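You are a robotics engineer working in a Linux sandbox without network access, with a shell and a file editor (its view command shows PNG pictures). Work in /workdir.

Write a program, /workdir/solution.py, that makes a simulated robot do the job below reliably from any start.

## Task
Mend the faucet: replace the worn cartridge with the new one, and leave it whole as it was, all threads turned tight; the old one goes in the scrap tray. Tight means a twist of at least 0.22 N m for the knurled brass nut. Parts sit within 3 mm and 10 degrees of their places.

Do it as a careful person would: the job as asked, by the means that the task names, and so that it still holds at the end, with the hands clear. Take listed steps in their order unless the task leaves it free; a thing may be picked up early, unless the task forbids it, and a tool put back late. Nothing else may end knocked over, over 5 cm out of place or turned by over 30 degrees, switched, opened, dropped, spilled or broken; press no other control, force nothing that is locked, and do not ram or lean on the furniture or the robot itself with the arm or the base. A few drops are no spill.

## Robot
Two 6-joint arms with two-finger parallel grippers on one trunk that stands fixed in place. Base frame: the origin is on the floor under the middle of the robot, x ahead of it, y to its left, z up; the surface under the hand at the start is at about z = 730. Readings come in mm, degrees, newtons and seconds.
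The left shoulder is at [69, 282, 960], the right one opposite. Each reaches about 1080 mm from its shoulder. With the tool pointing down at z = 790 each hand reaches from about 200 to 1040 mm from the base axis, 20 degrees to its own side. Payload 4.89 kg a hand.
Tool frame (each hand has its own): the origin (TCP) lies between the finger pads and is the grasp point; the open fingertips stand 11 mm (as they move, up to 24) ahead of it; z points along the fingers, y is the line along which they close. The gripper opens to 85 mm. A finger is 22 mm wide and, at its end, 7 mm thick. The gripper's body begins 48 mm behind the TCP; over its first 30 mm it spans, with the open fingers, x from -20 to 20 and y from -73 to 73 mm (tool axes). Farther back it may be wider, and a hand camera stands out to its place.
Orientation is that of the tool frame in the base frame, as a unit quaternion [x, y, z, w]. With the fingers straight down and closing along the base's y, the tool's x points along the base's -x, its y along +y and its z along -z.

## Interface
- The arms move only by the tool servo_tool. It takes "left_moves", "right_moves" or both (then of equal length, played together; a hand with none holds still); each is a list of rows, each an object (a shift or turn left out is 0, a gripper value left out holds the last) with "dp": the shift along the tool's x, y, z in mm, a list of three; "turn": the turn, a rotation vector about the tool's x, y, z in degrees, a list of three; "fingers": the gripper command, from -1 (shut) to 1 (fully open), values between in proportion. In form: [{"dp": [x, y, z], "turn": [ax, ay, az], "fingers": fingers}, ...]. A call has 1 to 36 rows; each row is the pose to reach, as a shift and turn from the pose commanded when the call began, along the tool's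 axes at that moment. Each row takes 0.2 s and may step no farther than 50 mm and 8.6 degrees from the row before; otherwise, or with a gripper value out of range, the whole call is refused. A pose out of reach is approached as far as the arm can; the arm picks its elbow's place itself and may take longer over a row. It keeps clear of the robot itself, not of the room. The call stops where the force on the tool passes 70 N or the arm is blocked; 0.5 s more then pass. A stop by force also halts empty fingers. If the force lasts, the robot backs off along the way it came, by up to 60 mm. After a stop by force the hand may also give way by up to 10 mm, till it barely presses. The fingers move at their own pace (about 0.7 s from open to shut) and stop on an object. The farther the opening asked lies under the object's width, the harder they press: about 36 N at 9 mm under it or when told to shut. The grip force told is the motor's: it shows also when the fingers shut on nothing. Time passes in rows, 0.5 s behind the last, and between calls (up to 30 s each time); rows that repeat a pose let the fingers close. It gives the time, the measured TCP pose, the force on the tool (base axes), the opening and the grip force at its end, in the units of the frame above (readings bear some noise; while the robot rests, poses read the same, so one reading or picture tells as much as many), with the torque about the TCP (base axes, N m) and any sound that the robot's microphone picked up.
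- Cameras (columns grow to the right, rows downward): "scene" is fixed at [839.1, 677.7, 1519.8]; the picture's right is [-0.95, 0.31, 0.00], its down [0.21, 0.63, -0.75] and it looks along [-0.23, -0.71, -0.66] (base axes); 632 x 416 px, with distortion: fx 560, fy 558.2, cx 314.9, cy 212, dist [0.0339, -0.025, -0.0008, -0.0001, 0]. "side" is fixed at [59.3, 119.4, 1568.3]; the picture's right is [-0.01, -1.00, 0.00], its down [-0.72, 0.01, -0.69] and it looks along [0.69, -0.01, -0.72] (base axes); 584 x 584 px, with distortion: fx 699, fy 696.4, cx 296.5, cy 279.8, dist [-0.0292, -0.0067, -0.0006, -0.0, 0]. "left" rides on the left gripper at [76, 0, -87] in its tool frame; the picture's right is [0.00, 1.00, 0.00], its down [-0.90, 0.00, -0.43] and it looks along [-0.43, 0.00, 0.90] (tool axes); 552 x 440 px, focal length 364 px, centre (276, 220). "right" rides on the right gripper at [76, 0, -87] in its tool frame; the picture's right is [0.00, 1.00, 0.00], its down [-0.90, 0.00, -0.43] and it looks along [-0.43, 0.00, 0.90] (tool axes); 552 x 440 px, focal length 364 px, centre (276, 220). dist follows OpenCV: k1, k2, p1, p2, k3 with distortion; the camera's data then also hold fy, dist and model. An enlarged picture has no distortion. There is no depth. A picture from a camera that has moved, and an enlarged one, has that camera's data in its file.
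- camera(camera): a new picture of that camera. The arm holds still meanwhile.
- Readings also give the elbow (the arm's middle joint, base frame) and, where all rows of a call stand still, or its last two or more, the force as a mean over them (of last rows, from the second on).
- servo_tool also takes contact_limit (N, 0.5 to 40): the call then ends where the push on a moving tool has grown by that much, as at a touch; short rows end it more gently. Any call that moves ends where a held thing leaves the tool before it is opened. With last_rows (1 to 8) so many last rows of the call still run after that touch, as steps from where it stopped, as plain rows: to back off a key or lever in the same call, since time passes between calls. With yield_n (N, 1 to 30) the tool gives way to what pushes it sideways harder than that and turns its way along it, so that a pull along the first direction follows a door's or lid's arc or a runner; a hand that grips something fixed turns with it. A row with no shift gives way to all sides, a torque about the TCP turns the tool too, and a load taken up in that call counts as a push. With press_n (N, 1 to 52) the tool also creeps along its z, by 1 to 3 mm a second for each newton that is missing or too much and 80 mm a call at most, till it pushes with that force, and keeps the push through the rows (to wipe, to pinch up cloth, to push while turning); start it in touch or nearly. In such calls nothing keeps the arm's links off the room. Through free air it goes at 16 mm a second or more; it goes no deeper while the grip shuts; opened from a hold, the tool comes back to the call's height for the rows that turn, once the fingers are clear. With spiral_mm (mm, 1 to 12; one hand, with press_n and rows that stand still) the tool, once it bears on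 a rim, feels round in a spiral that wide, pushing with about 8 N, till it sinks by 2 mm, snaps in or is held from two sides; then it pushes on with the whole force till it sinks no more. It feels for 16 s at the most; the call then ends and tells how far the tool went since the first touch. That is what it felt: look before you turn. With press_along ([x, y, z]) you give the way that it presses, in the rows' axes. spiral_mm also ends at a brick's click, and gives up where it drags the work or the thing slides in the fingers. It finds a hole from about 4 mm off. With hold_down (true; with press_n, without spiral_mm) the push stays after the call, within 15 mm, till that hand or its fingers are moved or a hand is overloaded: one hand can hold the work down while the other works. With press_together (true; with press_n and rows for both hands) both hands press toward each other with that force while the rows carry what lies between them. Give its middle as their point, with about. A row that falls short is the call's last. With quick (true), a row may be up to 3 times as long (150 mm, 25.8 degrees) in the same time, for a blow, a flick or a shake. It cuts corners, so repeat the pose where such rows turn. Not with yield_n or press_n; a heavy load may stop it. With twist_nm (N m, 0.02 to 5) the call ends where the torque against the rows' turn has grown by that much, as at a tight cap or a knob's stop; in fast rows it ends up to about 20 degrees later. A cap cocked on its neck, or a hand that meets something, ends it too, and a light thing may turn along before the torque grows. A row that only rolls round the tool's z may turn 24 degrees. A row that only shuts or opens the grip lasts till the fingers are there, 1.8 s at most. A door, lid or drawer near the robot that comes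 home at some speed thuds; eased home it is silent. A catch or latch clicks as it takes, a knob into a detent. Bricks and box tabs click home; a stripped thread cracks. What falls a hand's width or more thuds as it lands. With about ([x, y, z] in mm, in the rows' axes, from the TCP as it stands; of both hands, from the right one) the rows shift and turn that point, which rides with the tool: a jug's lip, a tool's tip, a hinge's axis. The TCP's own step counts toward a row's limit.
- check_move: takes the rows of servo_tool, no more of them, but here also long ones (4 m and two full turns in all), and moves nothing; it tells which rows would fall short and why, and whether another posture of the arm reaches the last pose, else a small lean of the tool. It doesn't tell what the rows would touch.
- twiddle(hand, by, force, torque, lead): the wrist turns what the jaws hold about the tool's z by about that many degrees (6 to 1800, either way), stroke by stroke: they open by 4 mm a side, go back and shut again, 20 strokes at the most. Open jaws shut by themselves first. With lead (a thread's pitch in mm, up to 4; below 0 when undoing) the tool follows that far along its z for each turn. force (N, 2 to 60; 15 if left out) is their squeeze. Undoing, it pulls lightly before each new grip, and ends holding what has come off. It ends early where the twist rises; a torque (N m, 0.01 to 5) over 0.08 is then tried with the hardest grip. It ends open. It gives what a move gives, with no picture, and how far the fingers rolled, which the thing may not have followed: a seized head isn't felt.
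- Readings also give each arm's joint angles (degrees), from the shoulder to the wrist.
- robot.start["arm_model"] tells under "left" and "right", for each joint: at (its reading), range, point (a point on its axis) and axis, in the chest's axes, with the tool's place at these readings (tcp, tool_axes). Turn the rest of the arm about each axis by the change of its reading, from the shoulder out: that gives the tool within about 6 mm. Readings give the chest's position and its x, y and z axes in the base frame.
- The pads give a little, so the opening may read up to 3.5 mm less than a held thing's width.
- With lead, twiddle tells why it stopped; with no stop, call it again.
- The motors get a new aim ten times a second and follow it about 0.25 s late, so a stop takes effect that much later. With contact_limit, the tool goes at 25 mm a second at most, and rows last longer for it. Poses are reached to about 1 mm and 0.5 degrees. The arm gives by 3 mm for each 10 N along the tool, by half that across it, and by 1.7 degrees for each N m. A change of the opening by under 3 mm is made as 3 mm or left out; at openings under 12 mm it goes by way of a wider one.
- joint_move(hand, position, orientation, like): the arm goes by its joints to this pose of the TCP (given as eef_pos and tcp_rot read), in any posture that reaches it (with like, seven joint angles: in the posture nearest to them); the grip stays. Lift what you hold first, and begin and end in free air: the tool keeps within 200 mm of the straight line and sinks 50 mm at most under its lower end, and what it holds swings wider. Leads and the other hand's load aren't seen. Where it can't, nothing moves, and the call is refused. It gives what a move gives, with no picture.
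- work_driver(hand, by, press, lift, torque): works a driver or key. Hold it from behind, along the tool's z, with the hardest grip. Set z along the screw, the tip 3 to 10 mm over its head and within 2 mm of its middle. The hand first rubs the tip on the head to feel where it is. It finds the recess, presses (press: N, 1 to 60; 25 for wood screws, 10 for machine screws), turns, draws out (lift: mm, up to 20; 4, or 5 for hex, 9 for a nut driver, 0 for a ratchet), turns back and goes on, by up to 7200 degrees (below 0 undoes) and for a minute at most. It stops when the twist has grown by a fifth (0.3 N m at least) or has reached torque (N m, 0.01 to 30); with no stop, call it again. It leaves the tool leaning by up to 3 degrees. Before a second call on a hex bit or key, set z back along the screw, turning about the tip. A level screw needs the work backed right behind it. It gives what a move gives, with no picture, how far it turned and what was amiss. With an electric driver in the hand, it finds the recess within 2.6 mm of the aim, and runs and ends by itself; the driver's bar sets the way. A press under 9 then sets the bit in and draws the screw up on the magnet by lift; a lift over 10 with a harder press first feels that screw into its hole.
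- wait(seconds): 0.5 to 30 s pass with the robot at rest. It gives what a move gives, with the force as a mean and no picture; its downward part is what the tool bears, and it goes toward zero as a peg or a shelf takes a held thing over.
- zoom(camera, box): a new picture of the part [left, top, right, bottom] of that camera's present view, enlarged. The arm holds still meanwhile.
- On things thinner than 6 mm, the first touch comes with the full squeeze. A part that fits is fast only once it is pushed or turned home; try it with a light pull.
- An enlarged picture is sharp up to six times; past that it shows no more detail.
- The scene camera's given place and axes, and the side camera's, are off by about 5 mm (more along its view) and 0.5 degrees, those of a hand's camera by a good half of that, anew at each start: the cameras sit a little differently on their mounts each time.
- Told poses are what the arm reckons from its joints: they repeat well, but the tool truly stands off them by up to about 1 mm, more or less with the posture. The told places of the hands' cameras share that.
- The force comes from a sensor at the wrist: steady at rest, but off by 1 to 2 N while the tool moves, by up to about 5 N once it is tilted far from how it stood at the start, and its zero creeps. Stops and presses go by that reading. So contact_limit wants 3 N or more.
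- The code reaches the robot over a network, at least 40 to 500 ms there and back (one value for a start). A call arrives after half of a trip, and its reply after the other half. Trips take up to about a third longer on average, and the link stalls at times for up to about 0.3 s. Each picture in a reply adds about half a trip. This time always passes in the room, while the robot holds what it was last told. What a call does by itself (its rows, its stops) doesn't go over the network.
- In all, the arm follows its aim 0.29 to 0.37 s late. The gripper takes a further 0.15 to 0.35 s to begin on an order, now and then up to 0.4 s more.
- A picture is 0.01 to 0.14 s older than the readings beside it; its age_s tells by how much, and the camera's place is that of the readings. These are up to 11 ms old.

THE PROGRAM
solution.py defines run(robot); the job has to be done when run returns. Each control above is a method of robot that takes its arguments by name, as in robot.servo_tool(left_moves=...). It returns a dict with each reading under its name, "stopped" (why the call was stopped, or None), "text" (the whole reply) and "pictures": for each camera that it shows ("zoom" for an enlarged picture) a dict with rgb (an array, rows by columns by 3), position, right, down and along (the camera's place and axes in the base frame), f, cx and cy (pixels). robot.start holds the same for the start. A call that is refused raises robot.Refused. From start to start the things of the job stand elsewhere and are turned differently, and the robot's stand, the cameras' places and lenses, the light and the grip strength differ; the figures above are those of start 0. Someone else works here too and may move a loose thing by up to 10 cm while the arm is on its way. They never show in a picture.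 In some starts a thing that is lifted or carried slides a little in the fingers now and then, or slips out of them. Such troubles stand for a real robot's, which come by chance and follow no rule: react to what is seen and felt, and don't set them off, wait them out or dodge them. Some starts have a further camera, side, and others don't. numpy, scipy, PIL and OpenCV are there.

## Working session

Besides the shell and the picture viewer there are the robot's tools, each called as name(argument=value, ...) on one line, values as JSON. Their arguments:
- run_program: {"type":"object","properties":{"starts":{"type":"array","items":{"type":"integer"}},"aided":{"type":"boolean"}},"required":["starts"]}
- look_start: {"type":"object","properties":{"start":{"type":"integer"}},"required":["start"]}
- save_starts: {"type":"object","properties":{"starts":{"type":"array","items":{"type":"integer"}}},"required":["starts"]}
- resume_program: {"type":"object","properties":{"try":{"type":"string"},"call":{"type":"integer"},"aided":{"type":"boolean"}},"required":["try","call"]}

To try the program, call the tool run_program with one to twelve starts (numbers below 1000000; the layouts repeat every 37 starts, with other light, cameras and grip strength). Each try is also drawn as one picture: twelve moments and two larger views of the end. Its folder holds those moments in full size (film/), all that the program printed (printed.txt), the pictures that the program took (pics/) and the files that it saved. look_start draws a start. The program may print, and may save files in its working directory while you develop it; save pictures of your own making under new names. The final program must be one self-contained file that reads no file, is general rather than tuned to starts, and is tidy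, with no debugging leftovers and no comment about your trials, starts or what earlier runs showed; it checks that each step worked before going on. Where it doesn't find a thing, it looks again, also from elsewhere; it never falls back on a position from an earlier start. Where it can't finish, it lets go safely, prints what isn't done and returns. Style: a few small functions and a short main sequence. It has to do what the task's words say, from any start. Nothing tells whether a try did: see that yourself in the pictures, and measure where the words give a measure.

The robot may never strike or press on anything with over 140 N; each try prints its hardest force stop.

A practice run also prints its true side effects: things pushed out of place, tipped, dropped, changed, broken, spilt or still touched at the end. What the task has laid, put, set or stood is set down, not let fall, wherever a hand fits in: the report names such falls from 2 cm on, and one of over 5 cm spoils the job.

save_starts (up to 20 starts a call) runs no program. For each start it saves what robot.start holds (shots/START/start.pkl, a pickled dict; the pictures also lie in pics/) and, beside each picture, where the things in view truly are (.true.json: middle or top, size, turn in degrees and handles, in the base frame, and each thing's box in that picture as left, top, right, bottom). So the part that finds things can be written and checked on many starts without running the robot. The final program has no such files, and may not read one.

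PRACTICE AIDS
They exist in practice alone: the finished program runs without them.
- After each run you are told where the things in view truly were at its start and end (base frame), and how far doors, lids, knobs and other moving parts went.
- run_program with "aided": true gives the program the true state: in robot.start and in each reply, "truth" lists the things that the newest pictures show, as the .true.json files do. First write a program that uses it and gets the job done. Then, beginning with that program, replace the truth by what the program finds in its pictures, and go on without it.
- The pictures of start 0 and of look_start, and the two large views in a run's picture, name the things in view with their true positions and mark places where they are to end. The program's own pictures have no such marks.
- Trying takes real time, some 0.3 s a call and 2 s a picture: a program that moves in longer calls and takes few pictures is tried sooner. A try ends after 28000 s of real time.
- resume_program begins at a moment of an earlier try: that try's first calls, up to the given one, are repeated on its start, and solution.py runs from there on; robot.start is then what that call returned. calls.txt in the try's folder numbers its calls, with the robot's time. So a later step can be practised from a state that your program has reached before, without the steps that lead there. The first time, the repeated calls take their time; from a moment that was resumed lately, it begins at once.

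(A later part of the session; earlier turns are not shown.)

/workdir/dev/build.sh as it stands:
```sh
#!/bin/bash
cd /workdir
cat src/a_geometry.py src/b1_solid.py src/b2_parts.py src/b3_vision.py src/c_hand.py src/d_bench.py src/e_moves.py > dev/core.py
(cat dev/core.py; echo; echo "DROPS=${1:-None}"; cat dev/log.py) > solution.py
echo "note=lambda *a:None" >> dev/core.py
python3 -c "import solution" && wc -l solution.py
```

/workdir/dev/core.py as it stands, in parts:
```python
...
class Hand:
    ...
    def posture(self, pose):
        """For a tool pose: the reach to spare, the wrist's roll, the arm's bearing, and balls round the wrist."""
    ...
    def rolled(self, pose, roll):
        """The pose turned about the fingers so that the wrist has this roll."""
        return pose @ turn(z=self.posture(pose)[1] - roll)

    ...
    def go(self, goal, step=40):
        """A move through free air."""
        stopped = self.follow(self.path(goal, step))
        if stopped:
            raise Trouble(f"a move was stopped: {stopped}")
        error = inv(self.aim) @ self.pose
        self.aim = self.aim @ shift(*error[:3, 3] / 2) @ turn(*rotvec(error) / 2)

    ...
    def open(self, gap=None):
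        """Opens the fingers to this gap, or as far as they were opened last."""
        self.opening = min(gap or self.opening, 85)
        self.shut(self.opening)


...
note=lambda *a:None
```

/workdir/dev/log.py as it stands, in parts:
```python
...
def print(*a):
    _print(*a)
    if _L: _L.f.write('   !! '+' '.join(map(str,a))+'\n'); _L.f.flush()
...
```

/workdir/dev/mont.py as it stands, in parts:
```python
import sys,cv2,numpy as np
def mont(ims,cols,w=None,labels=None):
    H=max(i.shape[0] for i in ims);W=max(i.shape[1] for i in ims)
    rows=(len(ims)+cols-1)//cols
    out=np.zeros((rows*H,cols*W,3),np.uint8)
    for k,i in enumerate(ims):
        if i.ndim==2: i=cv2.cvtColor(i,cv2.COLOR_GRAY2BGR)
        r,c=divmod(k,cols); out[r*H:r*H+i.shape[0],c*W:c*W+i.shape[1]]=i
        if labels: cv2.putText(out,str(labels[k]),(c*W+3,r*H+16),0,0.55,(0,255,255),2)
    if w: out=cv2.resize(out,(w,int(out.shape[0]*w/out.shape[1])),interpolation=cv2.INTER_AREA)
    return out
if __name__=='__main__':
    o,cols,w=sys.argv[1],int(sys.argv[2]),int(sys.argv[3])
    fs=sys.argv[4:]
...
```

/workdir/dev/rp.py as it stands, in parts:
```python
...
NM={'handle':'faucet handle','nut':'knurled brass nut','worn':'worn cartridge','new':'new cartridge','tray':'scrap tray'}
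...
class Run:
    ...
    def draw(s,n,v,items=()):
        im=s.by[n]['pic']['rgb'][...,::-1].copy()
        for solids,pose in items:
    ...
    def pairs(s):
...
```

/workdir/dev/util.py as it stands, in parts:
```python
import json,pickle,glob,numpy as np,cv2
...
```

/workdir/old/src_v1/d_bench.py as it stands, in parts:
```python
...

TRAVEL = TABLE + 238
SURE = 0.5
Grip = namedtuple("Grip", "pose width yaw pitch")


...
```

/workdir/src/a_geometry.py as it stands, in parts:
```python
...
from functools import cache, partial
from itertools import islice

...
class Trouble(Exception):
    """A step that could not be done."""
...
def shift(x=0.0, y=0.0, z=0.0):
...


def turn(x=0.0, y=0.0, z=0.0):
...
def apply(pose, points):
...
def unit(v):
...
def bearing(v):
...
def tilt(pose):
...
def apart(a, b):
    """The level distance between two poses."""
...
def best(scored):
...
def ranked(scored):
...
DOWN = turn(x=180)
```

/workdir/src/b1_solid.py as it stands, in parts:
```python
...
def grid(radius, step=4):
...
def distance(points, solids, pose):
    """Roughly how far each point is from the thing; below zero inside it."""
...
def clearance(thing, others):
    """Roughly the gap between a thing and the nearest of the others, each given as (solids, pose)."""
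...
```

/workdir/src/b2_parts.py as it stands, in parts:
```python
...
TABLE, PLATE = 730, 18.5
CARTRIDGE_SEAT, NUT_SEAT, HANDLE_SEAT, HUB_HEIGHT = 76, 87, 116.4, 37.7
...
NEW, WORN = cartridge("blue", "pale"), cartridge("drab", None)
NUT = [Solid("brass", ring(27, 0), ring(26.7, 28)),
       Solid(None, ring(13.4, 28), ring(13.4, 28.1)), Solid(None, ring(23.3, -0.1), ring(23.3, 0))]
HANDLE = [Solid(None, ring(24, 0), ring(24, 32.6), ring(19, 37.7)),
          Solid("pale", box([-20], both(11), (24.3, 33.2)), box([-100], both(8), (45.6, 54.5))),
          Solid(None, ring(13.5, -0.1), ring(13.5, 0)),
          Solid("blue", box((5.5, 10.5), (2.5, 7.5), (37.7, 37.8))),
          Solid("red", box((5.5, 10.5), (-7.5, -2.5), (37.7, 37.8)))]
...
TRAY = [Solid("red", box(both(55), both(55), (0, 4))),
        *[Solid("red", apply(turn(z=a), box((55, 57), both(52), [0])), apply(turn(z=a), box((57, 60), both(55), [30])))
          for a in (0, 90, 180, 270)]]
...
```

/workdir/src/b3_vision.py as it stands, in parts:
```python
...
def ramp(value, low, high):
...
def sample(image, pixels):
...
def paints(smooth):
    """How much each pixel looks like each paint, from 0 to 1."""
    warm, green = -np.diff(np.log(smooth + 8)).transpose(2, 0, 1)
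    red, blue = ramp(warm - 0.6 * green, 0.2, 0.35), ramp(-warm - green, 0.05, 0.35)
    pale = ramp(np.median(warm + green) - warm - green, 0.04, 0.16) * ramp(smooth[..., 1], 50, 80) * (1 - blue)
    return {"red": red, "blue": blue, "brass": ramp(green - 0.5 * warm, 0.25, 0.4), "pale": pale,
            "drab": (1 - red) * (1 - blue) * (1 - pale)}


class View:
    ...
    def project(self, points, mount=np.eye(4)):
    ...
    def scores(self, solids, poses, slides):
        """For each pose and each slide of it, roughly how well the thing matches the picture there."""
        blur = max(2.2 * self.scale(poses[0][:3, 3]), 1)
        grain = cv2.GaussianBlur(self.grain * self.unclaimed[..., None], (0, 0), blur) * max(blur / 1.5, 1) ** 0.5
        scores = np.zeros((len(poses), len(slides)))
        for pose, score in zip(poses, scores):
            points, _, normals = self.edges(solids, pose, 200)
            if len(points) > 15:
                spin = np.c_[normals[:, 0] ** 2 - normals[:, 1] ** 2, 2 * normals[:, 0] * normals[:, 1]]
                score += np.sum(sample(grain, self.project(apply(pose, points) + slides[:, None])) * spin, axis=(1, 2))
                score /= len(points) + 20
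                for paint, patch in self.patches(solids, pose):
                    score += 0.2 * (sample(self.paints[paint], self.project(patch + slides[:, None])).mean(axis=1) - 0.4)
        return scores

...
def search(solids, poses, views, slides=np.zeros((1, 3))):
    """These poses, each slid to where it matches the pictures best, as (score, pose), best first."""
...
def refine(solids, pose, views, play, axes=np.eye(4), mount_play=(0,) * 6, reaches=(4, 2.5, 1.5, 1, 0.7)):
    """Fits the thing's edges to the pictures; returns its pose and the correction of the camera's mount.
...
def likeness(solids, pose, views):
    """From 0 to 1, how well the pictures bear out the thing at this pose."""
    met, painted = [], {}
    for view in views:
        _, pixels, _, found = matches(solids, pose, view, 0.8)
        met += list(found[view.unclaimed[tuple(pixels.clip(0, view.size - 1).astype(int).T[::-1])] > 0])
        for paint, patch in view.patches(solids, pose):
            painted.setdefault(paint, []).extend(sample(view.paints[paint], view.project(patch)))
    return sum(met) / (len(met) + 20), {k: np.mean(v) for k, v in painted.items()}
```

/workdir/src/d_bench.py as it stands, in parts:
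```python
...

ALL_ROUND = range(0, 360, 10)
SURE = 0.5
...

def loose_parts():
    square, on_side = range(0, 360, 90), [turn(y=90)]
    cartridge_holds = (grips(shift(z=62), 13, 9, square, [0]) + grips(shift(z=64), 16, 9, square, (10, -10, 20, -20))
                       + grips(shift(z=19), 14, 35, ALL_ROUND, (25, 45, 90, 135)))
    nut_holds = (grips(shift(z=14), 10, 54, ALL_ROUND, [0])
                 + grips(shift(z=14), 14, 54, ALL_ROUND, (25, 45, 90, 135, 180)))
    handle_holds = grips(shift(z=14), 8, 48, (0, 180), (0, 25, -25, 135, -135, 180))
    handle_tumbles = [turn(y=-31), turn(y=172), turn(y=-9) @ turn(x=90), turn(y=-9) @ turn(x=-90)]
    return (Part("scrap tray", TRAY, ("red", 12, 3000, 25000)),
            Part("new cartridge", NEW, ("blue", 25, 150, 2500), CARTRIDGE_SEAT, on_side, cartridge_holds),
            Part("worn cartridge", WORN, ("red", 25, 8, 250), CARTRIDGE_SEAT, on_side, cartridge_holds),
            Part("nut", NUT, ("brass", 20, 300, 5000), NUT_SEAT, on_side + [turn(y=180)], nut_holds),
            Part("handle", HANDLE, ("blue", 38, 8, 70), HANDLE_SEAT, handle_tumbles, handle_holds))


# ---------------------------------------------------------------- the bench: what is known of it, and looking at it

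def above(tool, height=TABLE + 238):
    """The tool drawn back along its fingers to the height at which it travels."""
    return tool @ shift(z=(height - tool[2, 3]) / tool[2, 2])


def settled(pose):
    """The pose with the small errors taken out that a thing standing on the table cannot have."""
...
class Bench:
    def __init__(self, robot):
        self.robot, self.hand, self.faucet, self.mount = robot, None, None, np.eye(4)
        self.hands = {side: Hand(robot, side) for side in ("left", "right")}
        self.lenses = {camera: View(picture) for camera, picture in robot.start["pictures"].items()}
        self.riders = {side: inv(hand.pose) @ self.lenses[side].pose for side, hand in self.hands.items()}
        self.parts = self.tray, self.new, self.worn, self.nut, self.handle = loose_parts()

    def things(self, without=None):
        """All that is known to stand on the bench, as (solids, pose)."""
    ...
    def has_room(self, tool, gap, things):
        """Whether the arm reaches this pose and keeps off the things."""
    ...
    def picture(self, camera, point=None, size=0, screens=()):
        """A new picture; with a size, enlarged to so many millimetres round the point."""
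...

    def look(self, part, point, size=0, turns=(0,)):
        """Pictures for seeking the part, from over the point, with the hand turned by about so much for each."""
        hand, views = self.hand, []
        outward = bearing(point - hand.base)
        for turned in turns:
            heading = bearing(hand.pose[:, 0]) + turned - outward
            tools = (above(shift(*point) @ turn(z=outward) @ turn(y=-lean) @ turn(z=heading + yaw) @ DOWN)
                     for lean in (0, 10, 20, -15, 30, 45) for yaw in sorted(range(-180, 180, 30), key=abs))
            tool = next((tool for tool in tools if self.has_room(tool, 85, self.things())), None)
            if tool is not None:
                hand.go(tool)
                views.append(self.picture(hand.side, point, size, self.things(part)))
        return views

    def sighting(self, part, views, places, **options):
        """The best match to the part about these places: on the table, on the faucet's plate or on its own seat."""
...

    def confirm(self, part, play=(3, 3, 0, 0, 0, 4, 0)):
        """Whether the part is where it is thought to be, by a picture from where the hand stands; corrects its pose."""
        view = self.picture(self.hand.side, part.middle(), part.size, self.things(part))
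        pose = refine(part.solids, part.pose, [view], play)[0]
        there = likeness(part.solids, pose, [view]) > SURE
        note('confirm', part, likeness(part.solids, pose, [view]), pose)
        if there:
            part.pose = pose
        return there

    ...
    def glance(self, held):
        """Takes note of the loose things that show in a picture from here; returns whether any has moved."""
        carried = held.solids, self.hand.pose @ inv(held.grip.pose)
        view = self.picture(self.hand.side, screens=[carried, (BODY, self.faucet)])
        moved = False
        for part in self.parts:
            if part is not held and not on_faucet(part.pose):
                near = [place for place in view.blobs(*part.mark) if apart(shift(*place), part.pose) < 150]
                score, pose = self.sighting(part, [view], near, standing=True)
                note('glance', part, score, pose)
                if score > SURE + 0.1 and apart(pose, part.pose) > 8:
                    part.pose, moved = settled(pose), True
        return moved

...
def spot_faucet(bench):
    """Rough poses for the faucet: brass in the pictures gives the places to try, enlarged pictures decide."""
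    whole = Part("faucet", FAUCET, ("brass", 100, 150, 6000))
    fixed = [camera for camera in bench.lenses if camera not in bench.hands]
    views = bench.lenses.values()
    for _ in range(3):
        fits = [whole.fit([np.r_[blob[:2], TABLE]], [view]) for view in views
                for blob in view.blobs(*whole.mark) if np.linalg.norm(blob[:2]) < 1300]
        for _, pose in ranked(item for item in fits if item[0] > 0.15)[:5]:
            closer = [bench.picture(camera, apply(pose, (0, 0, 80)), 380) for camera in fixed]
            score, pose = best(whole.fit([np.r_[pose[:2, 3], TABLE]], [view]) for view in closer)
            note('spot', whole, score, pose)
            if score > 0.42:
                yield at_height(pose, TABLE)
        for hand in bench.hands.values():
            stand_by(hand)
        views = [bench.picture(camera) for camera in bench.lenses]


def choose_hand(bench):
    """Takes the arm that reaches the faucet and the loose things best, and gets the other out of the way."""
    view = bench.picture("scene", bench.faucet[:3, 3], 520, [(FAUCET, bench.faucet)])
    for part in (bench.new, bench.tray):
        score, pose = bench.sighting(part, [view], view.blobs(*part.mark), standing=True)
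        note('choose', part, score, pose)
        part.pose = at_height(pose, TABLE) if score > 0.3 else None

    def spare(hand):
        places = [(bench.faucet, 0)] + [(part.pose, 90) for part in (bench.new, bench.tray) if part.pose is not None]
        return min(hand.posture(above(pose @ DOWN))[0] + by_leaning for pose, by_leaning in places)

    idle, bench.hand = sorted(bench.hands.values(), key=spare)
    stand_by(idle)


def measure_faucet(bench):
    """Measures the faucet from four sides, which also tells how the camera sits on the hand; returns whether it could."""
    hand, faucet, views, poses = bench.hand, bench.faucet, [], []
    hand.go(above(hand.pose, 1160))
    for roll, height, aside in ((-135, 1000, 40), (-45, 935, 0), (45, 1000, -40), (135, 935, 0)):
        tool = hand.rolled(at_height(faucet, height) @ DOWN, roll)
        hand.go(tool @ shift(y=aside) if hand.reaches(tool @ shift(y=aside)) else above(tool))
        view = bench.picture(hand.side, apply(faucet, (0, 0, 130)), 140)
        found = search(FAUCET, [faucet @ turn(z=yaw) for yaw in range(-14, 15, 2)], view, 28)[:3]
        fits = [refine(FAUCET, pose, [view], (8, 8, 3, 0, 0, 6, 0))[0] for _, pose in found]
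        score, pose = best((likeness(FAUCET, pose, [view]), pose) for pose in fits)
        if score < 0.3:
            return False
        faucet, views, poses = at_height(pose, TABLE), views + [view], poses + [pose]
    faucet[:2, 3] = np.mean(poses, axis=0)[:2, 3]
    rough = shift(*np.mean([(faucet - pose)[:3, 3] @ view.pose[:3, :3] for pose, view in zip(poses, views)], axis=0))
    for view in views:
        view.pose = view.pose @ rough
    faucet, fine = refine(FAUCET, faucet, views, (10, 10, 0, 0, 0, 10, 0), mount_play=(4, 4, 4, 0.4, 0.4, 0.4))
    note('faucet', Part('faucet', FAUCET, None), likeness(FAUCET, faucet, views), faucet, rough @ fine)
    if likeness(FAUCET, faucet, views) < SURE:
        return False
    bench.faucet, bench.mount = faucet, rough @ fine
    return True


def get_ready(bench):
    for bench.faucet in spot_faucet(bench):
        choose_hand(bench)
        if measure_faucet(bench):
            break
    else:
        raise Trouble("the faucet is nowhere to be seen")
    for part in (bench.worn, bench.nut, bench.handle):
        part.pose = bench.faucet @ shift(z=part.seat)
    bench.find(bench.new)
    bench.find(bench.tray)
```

```bash
cd /workdir && python3 - <<'EOF'
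def sub(f,a,b):
    s=open(f).read(); assert s.count(a)==1,(f,a,s.count(a)); open(f,'w').write(s.replace(a,b))
f='src/b3_vision.py'
sub(f,'''    pale = ramp(np.median(warm + green) - warm - green, 0.04, 0.16) * ramp(smooth[..., 1], 50, 80) * (1 - blue)
    return {"red": red, "blue": blue, "brass": ramp(green - 0.5 * warm, 0.25, 0.4), "pale": pale,
            "drab": (1 - red) * (1 - blue) * (1 - pale)}
''','''    pale = ramp(np.median(warm + green) - warm - green, 0.04, 0.16) * ramp(smooth[..., 1], 50, 80) * (1 - blue)
    return {"red": red, "blue": blue, "brass": ramp(green - 0.5 * warm, 0.25, 0.4), "pale": pale,
            "drab": (1 - red) * (1 - blue)}
''')
sub(f,'''    return sum(met) / (len(met) + 20), {k: np.mean(v) for k, v in painted.items()}
''','''    shares = [min(np.mean(values) / (0.8 if paint == "drab" else 0.35), 1) ** 2 for paint, values in painted.items()]
    return sum(met) / (len(met) + 20) * np.exp(np.mean(np.log(0.15 + 0.85 * np.array(shares or [0.7]))))
''')
f='src/d_bench.py'
s=open(f).read()
a=s.index('ALL_ROUND ='); b=s.index('# ---------------------------------------------------------------- the bench: what')
s=s[:a]+'''ALL_ROUND = range(0, 360, 15)
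SURE, CERTAIN = 0.5, 0.8
Grip = namedtuple("Grip", "pose width")


def grips(frame, ahead, width, yaws, pitches):
    """Grips that pinch the frame's origin, `ahead` of the TCP; at pitch 0 they come down the frame's z axis."""
    return [Grip(frame @ turn(z=yaw) @ turn(y=pitch) @ DOWN @ shift(z=-ahead), width) for pitch in pitches for yaw in yaws]


def lean(tool):
    return 180 - tilt(tool)


class Part:
    """A thing's shape, the patch of paint that gives it away, how it may lie and be held, and where it is."""

    def __init__(self, name, solids, mark, seat=None, tilts=(), holds=(), spins=(0,)):
        self.name, self.solids, self.mark, self.seat, self.holds, self.spins = name, solids, mark, seat, holds, spins
        corners = np.vstack([solid.corners for solid in solids])
        self.centre, self.size = corners.min(axis=0) + np.ptp(corners, axis=0) / 2, 45 + np.ptp(corners, axis=0).max()
        self.tilts, self.pose, self.grip = (0, *tilts), None, None

    def middle(self, pose=None):
        return apply(self.pose if pose is None else pose, self.centre)

    def bottom(self, pose=None):
        pose = self.pose if pose is None else pose
        return min(apply(pose, solid.corners)[:, 2].min() for solid in self.solids[:2])

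    def on_faucet(self, pose=None):
        return self.bottom(pose) > TABLE + 50

    @cache
    def laid(self, angle, spin=0):
        """Its pose when it touches the plane z = 0 at this tilt, with its middle over the origin."""
        pose = turn(y=angle) @ turn(z=spin)
        return shift(*-self.middle(pose)[:2], -self.bottom(pose)) @ pose

    def rests(self, angle, spins=ALL_ROUND):
        """Its poses at this tilt in which it stays lying, or from which it rocks upright."""
        poses = [self.laid(angle, spin) for spin in (spins if angle else [0])]
        lowest = min(self.middle(pose)[2] for pose in poses)
        return [pose for pose in poses if angle < 45 or self.middle(pose)[2] < lowest + 4]

    def polish(self, pose, views):
        """Fits the part to the pictures from this pose, and again from its best spin: (likeness, pose)."""
        play = (8, 8, 6, 8, 8, 10, 10) if len(views) > 1 else (8, 8, 3, 0, 0, 10, 0)
        pose = refine(self.solids, pose, views, play)[0]
        _, pose = search(self.solids, [pose @ turn(z=spin) for spin in range(0, 360, 10)], views)[0]
        pose = refine(self.solids, pose, views, play)[0]
        return likeness(self.solids, pose, views), pose

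    def fit(self, points, views, rests, radius=24):
        """The best match to the pictures of the part in one of these rests near one of these points: (likeness, pose)."""
        found = []
        for view, point, rest in product(views, points, rests):
            poses = [shift(*point) @ turn(z=yaw) @ rest for yaw in range(0, 360, 12)]
            for score, pose in search(self.solids, poses, [view], grid(radius))[:2]:
                if len(views) > 1:
                    depths = np.outer(range(-12, 40, 3), unit(view.pose[:3, 3] - self.middle(pose)))
                    score, pose = search(self.solids, [pose], views, (depths[:, None] + grid(2, 2)).reshape(-1, 3))[0]
                if self.on_faucet(pose) or clearance((self.solids, pose), view.screens) > -6:
                    found.append((score, pose))
        return best(self.polish(pose, views) for _, pose in ranked(found)[:4 * len(views)])


def loose_parts():
    square, slanted = range(0, 360, 90), (25, 45, 70, 90, 110, 135, 155, 180)
    cartridge_holds = (grips(shift(z=62), 13, 9, square, [0]) + grips(shift(z=64), 16, 9, square, (10, -10, 20, -20))
                       + grips(shift(z=19), 14, 35, ALL_ROUND, slanted[:6])
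                       + grips(shift(z=34.5) @ turn(x=90), 14, 69, (0, 180), ALL_ROUND))
    nut_holds = (grips(shift(z=14), 10, 54, ALL_ROUND, [0]) + grips(shift(z=14), 14, 54, ALL_ROUND, slanted)
                 + grips(shift(z=14) @ turn(x=90), -2, 28, (0, 180), ALL_ROUND))
    handle_holds = (grips(shift(z=14), 8, 48, (0, 180), [0]) + grips(shift(z=9), 14, 48, ALL_ROUND, slanted)
                    + grips(shift(z=19) @ turn(x=90), 10, 38, (0, 180), ALL_ROUND))
    return (Part("scrap tray", TRAY, ("red", 12, 3000, 25000)),
            Part("new cartridge", NEW, ("blue", 25, 150, 2500), CARTRIDGE_SEAT, [90], cartridge_holds),
            Part("worn cartridge", WORN, ("red", 25, 8, 250), CARTRIDGE_SEAT, [90], cartridge_holds),
            Part("nut", NUT, ("brass", 20, 300, 5000), NUT_SEAT, (90, 180), nut_holds),
            Part("handle", HANDLE, ("blue", 38, 8, 70), HANDLE_SEAT, (90, 172), handle_holds, ALL_ROUND))


'''+s[b:]
a=s.index('    def look(self'); b=s.index('    def confirm(self')
s=s[:a]+'''    def look(self, part, point, size, rolls, height=TRAVEL):
        """Pictures for seeking the part, from over the point, with the wrist at about these rolls."""
        hand, views = self.hand, []
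        outward = shift(*point) @ turn(z=bearing(point - hand.base))
        for roll in rolls:
            tools = (above(hand.rolled(outward @ turn(y=-angle) @ DOWN, roll + more), height)
                     for angle in (0, 10, 20, -15, 30, 45) for more in (0, -30, 30, -60, 60))
            tool = next((tool for tool in tools if self.has_room(tool, 85, self.things())), None)
            if tool is not None:
                hand.go(tool)
                views.append(self.picture(hand.side, point, size, self.things(part)))
        return views

    def survey(self, part=None):
        """Pictures of the whole bench from high over the faucet."""
        return self.look(part, apply(self.faucet, (0, 0, 0)), 0, (120, 0, -120), TABLE + 350)

    def leads(self, part):
        """Where the part may be: where it was last, on the faucet, at patches of its paint, and where the bench has changed."""
        places = [] if part.pose is None else [part.middle()]
        yield from places
        views = self.survey(part)
        news = ranked(item for view, before in zip(views, self.before) for item in view.news(before))
        blobs = [place for view in views for place in view.blobs(*part.mark)
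                 if all(distance([place], *thing) > 12 for thing in self.things(part))]
        for place in [self.faucet[:3, 3]] + blobs + [place for _, place in news]:
            if apart(shift(*place), self.faucet) < 420 and all(apart(shift(*place), shift(*old)) > 25 for old in places):
                places.append(place)
                yield place

    def examine(self, part, place):
        """Looks at the place from two sides for the part, first in its usual rests, then propped: (likeness, pose)."""
        away = apart(shift(*place), self.faucet)
        levels = [part.seat + 8] if away < 25 and part.seat else [0, PLATE] if away < 110 else [0]
        points = [np.r_[place[:2], TABLE + level] for level in levels]
        rolls = (60, -60) if self.hand.posture(self.hand.pose)[1] > 0 else (-60, 60)
        views = self.look(part, points[0] + (0, 0, 25), part.size + 60, rolls)
        return part.seek(points, views)

    def find(self, part):
        for place in self.leads(part):
            score, pose = self.examine(part, place)
            note('find', part, score, pose)
            if score > SURE:
                part.pose = settled(pose)
                return
        raise Trouble(f"the {part.name} is nowhere to be seen")

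'''+s[b:]
s=s.replace('''def loose_parts():''','''def loose_parts():''').replace('''        return best(self.polish(pose, views) for _, pose in ranked(found)[:4 * len(views)])
''','''        return best(self.polish(pose, views) for _, pose in ranked(found)[:4 * len(views)])

    def seek(self, points, views):
        """The same for any way that it may lie: first its usual rests, and if they half fit, also propped ones."""
        result = self.fit(points, views, [rest for angle in self.tilts for rest in self.rests(angle, self.spins)], self.size / 3)
        if self.seat and 0.2 < result[0] < CERTAIN:
            propped = [self.laid(angle, spin) for angle in range(20, 180, 20) for spin in self.spins[::2]]
            result = best([result, self.fit(points[:1], views, propped, self.size / 3)])
        return result
''')
s=s.replace('def above(tool, height=TABLE + 238):','TRAVEL = TABLE + 238\n\n\ndef above(tool, height=TRAVEL):')
s=s.replace('''            if part is not held and not on_faucet(part.pose):
                near = [place for place in view.blobs(*part.mark) if apart(shift(*place), part.pose) < 150]
                score, pose = self.sighting(part, [view], near, standing=True)
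''','''            if part is not held and not part.on_faucet():
                near = [place for place in view.blobs(*part.mark) if apart(shift(*place), part.pose) < 150]
                score, pose = part.spot(near, view)
''')
s=s.replace('''    def seek(self, points, views):''','''    def spot(self, places, view):
        """The same for the part standing on the table, in one picture."""
        return self.fit([np.r_[place[:2], TABLE] for place in places], [view], [np.eye(4)])

    def seek(self, points, views):''')
s=s.replace('whole.fit([np.r_[blob[:2], TABLE]], [view])','whole.spot([blob], view)').replace('whole.fit([np.r_[pose[:2, 3], TABLE]], [view])','whole.spot([pose[:3, 3]], view)')
s=s.replace('bench.sighting(part, [view], view.blobs(*part.mark), standing=True)','part.spot([blob for blob in view.blobs(*part.mark) if apart(shift(*blob), bench.faucet) < 300], view)')
s=s.replace('for yaw in range(-14, 15, 2)], view, 28)[:3]','for yaw in range(-14, 15, 2)], [view], grid(28))[:3]')
s=s.replace('''    bench.find(bench.new)
''','''    bench.before = bench.survey()
    bench.find(bench.new)
''')
s=s.replace('self.robot, self.hand, self.faucet, self.mount = robot, None, None, np.eye(4)','self.robot, self.hand, self.faucet, self.mount, self.before = robot, None, None, np.eye(4), []')
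open(f,'w').write(s)
sub('src/a_geometry.py','import islice','import product')
EOF
dev/build.sh; cd dev; cat > t9.py <<'EOF'
# replay of close looks at tumbled parts
from rp import *
from mont import mont
np.set_printoptions(suppress=True,precision=1,linewidth=200)
CASES=[('015_start3','nut',(225,227)),('015_start3','nut',(202,205)),('015_start14','nut',(257,260)),('015_start5','nut',(109,113)),('015_start5','worn',(147,150)),('016_start9','handle',(268,271))]
def allcases():
    for run in sorted(glob.glob('../runs/01[56]*')):
        r=Run(run[8:]); seen=set()
        for nm,ns,sc in r.pairs():
            if len(ns)!=2 or nm=='tray': continue
            t=r.by[ns[1]]['T'][NM[nm]]; key=(nm,*t['centre'])
            vs=[r.view(n,nm) for n in ns]; px=[v.project(np.array(t['centre'],float)) for v in vs]
            if t['tilt']>3 and key not in seen and all((abs(p-(276,220))<(170,140)).all() for p in px): seen.add(key); yield r,nm,ns,vs,t,sc
if __name__=='__main__':
  ims=[]; rng=np.random.default_rng(0)
  for r,nm,ns,vs,t,sc in allcases():
    part=getattr(r.b,nm); place=np.array(t['centre'])+np.r_[rng.uniform(-15,15,2),0]; away=apart(shift(*place),r.F)
    levels=[part.seat+8] if place[2]>800 else [0,PLATE] if away<110 else [0]; t0=time.time()
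    s,p=part.seek([np.r_[place[:2],730+l] for l in levels],vs)
    print(r.name,nm,ns,f'old {sc} new {s:.2f}',*((part.middle(p)-t['centre'],round(tilt(p))) if p is not None else ()),'true',t['tilt'],t['centre'][2],f'{time.time()-t0:.0f}s',flush=True)
    ims.append(r.draw(ns[0],vs[0],[(part.solids,p)] if p is not None else []))
  cv2.imwrite('m1.png',mont(ims,5,1700))
EOF
python3 t9.py
```

```text
1229 solution.py
015_start14 new [168, 171] old 0.88 new 0.91 [-2.2  0.2 -1.6] 91 true 90 746.0 20s
015_start14 new [191, 195] old 0.84 new 0.90 [ 0.1 -0.8 -0.7] 90 true 90 746.0 8s
015_start14 nut [257, 260] old 0.62 new 0.95 [ 0.3  0.3 -0.5] 147 true 147 756.0 13s
015_start14 nut [321, 324] old 0.63 new 0.97 [ 0.5  0.6 -0.9] 179 true 180 744.0 7s
015_start16 new [173, 176] old 0.84 new 0.90 [-0.5  0.8 -1.8] 90 true 90 749.0 11s
015_start16 new [198, 202] old 0.81 new 0.87 [-0.3  1.2 -1.1] 90 true 90 749.0 10s
015_start17 nut [109, 112] old 0.31 new 0.58 [  0.1  -9.3 -12.1] 103 true 90 757.0 20s
015_start17 nut [242, 245] old 0.41 new 0.56 [  3.5 -10.2  -0.4] 150 true 90 757.0 18s
015_start3 nut [225, 227] old 0.35 new 0.55 [ -0.8   1.6 -10.1] 172 true 90 757.0 18s
015_start4 new [148, 151] old 0.89 new 0.94 [ 0.4 -1.5 -0.3] 73 true 73 755.0 13s
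015_start5 handle [64, 67] old 0.66 new 0.87 [ 0.1 -1.4  0.1] 172 true 172 748.0 27s
015_start5 nut [109, 113] old 0.52 new 0.96 [-0.2 -1.5 -0.4] 17 true 18 841.0 6s
015_start5 worn [186, 190] old 0.34 new 0.92 [-0.3 -1.7 -1.1] 62 true 61 851.0 20s
015_start6 new [124, 127] old 0.77 new 0.88 [ 1.4 -0.9 -0.4] 90 true 90 746.0 8s
016_start15 nut [87, 91] old 0.8 new 0.96 [ 0.8  0.2 -0.7] 13 true 14 841.0 7s
016_start6 new [150, 153] old 0.78 new 0.89 [ 1.3  0.1 -0.2] 90 true 90 746.0 9s
016_start6 new [175, 178] old 0.77 new 0.90 [ 3.  -1.3 -2.3] 90 true 90 747.0 10s
016_start6 new [200, 202] old 0.85 new 0.89 [ 1.2  0.1 -0.6] 90 true 90 746.0 10s
016_start9 handle [268, 271] old 0.7 new 0.91 [-0.8 -0.5 -0.2] 172 true 172 748.0 23s
```

```bash
cd /workdir/dev; cat > t10.py <<'EOF'
from rp import *
from mont import mont
np.set_printoptions(suppress=True,precision=2,linewidth=200)
ims=[]
for run,ns in (('015_start3',(225,227)),('015_start17',(109,112))):
    r=Run(run); vs=[r.view(n,'nut') for n in ns]; t=r.by[ns[1]]['T'][NM['nut']]; part=r.b.nut; point=np.r_[t['centre'][:2],730]
    for view in vs:
        for rest in [part.laid(a) for a in (0,90,180)]:
            poses = [shift(*point) @ turn(z=yaw) @ rest for yaw in range(0, 360, 12)]
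            for score, pose in search(part.solids, poses, [view], grid(32))[:2]:
                depths = np.outer(range(-12, 40, 3), unit(view.pose[:3, 3] - part.middle(pose)))
                s2, p2 = search(part.solids, [pose], vs, (depths[:, None] + grid(2, 2)).reshape(-1, 3))[0]
                s3,p3=part.polish(p2,vs)
                print(round(tilt(rest)),f'{score:.2f}',part.middle(pose)-t['centre'],round(bearing(pose[:,2])),f'{s2:.2f}',part.middle(p2)-t['centre'],f'{s3:.2f}')
        g=np.linalg.norm(view.grain,axis=2); ims.append((np.dstack([view.paints['brass'],g,g])*255).astype('u1'))
cv2.imwrite('m1.png',mont(ims,4,1600))
EOF
python3 t10.py
```

```text
0 0.45 [  4.   0. -13.] 0 0.79 [  2.63   0.36 -15.91] 0.45
0 0.45 [  4.   0. -13.] 0 0.77 [  2.63   0.36 -15.91] 0.47
90 0.63 [8. 4. 0.] 132 1.12 [  8.75   3.64 -11.56] 0.41
90 0.61 [-8. 28.  0.] -72 1.00 [ -7.86  30.54 -11.53] 0.20
180 0.45 [  4.    0.  -12.9] 120 0.83 [  2.63   0.36 -15.81] 0.47
180 0.44 [  4.    0.  -12.9] -96 0.79 [ 1.37  1.64 -9.99] 0.52
0 0.35 [  0.   0. -13.] 0 0.77 [  2.   2. -13.] 0.50
0 0.35 [  0.   0. -13.] 0 0.83 [  1.61   0.57 -15.92] 0.47
90 0.52 [-16.  24.   0.] -60 1.10 [-16.  26.   0.] 0.25
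90 0.51 [-20.  24.   0.] -48 1.00 [-17.12  17.98  14.16] 0.20
180 0.41 [  0.    0.  -12.9] -12 0.82 [  1.61   0.57 -15.82] 0.47
180 0.40 [ -4.    4.  -12.9] -60 0.80 [ -2.    2.  -12.9] 0.46
0 0.42 [  4.  -4. -13.] 0 0.87 [-0.29 -2.12 -4.3 ] 0.50
0 0.41 [  0.  -4. -13.] 0 0.80 [-0.18 -2.12 -4.27] 0.48
90 0.68 [0. 0. 0.] 144 1.07 [  1.03   0.33 -11.61] 0.57
90 0.63 [4. 4. 0.] 156 1.05 [  5.17   2.48 -11.56] 0.51
180 0.41 [  8.    4.  -12.9] 168 0.74 [  8.39   4.35 -21.57] 0.45
180 0.40 [  8.    4.  -12.9] 60 0.76 [  6.8    6.12 -15.79] 0.44
0 0.47 [ -4.   0. -13.] 0 0.78 [-0.7  -1.86 -4.29] 0.51
0 0.46 [ -4.   0. -13.] 0 0.79 [-1.13 -1.24 -7.19] 0.49
90 0.61 [ 0. -4.  0.] -12 1.01 [ 2. -6.  0.] 0.55
90 0.60 [0. 0. 0.] -120 1.10 [0. 0. 0.] 0.79
180 0.41 [ -4.    0.  -12.9] -48 0.75 [ -2.87   1.24 -18.71] 0.53
180 0.41 [  0.    8.  -12.9] -60 0.79 [  0.42   8.76 -24.47] 0.49
```

View /workdir/dev/m1.png

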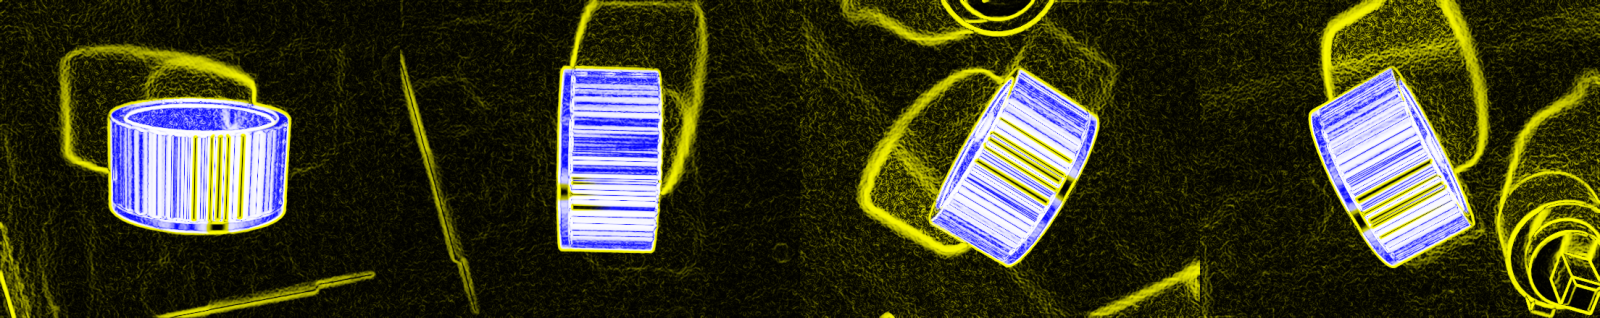

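```bash
cd /workdir && python3 - <<'EOF'
def sub(f,a,b):
    s=open(f).read(); assert s.count(a)==1,(f,a,s.count(a)); open(f,'w').write(s.replace(a,b))
f='src/b3_vision.py'
sub(f,'''        grain = cv2.GaussianBlur(self.grain * self.unclaimed[..., None], (0, 0), blur) * max(blur / 1.5, 1) ** 0.5
''','''        lines, stripes = (cv2.GaussianBlur(self.grain * self.unclaimed[..., None], (0, 0), k * blur) for k in (1, 3))
        grain = (lines - 0.8 * stripes) * 1.4 * max(blur / 1.5, 1) ** 0.5
''')
sub(f,'score += 0.2 * (sample(self.paints[paint], self.project(patch + slides[:, None])).mean(axis=1) - 0.4)','''share = sample(self.paints[paint], self.project(patch + slides[:, None])).mean(axis=1)
                    score += (0.5 if paint == "brass" else 0.2) * (share - 0.4)''')
EOF
dev/build.sh; cd dev; python3 t9.py
```

```text
1231 solution.py
015_start14 new [168, 171] old 0.88 new 0.92 [-0.3 -0.1 -1.3] 91 true 90 746.0 10s
015_start14 new [191, 195] old 0.84 new 0.90 [ 0.1 -0.8 -0.7] 90 true 90 746.0 10s
015_start14 nut [257, 260] old 0.62 new 0.95 [ 0.3  0.3 -0.5] 147 true 147 756.0 18s
015_start14 nut [321, 324] old 0.63 new 0.97 [ 0.5  0.6 -0.9] 179 true 180 744.0 9s
015_start16 new [173, 176] old 0.84 new 0.90 [-0.5  0.8 -1.8] 90 true 90 749.0 12s
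015_start16 new [198, 202] old 0.81 new 0.87 [-0.3  1.2 -1.1] 90 true 90 749.0 11s
015_start17 nut [109, 112] old 0.31 new 0.86 [ 1.   1.  -0.5] 88 true 90 757.0 9s
015_start17 nut [242, 245] old 0.41 new 0.89 [ 0.4 -0.   0.3] 90 true 90 757.0 8s
015_start3 nut [225, 227] old 0.35 new 0.88 [-0.1  0.6  0.5] 88 true 90 757.0 7s
015_start4 new [148, 151] old 0.89 new 0.94 [ 0.4 -1.5 -0.3] 73 true 73 755.0 12s
015_start5 handle [64, 67] old 0.66 new 0.87 [ 0.1 -1.4  0.1] 172 true 172 748.0 24s
015_start5 nut [109, 113] old 0.52 new 0.96 [-0.2 -1.5 -0.5] 17 true 18 841.0 8s
015_start5 worn [186, 190] old 0.34 new 0.92 [-0.3 -1.7 -1.1] 62 true 61 851.0 21s
015_start6 new [124, 127] old 0.77 new 0.88 [ 1.4 -0.9 -0.4] 90 true 90 746.0 8s
016_start15 nut [87, 91] old 0.8 new 0.96 [ 0.8  0.2 -0.7] 13 true 14 841.0 8s
016_start6 new [150, 153] old 0.78 new 0.89 [ 1.3  0.1 -0.2] 90 true 90 746.0 10s
016_start6 new [175, 178] old 0.77 new 0.90 [ 3.  -1.3 -2.3] 90 true 90 747.0 10s
016_start6 new [200, 202] old 0.85 new 0.89 [ 1.2  0.1 -0.6] 90 true 90 746.0 8s
016_start9 handle [268, 271] old 0.7 new 0.91 [-0.8 -0.5 -0.2] 172 true 172 748.0 19s
```

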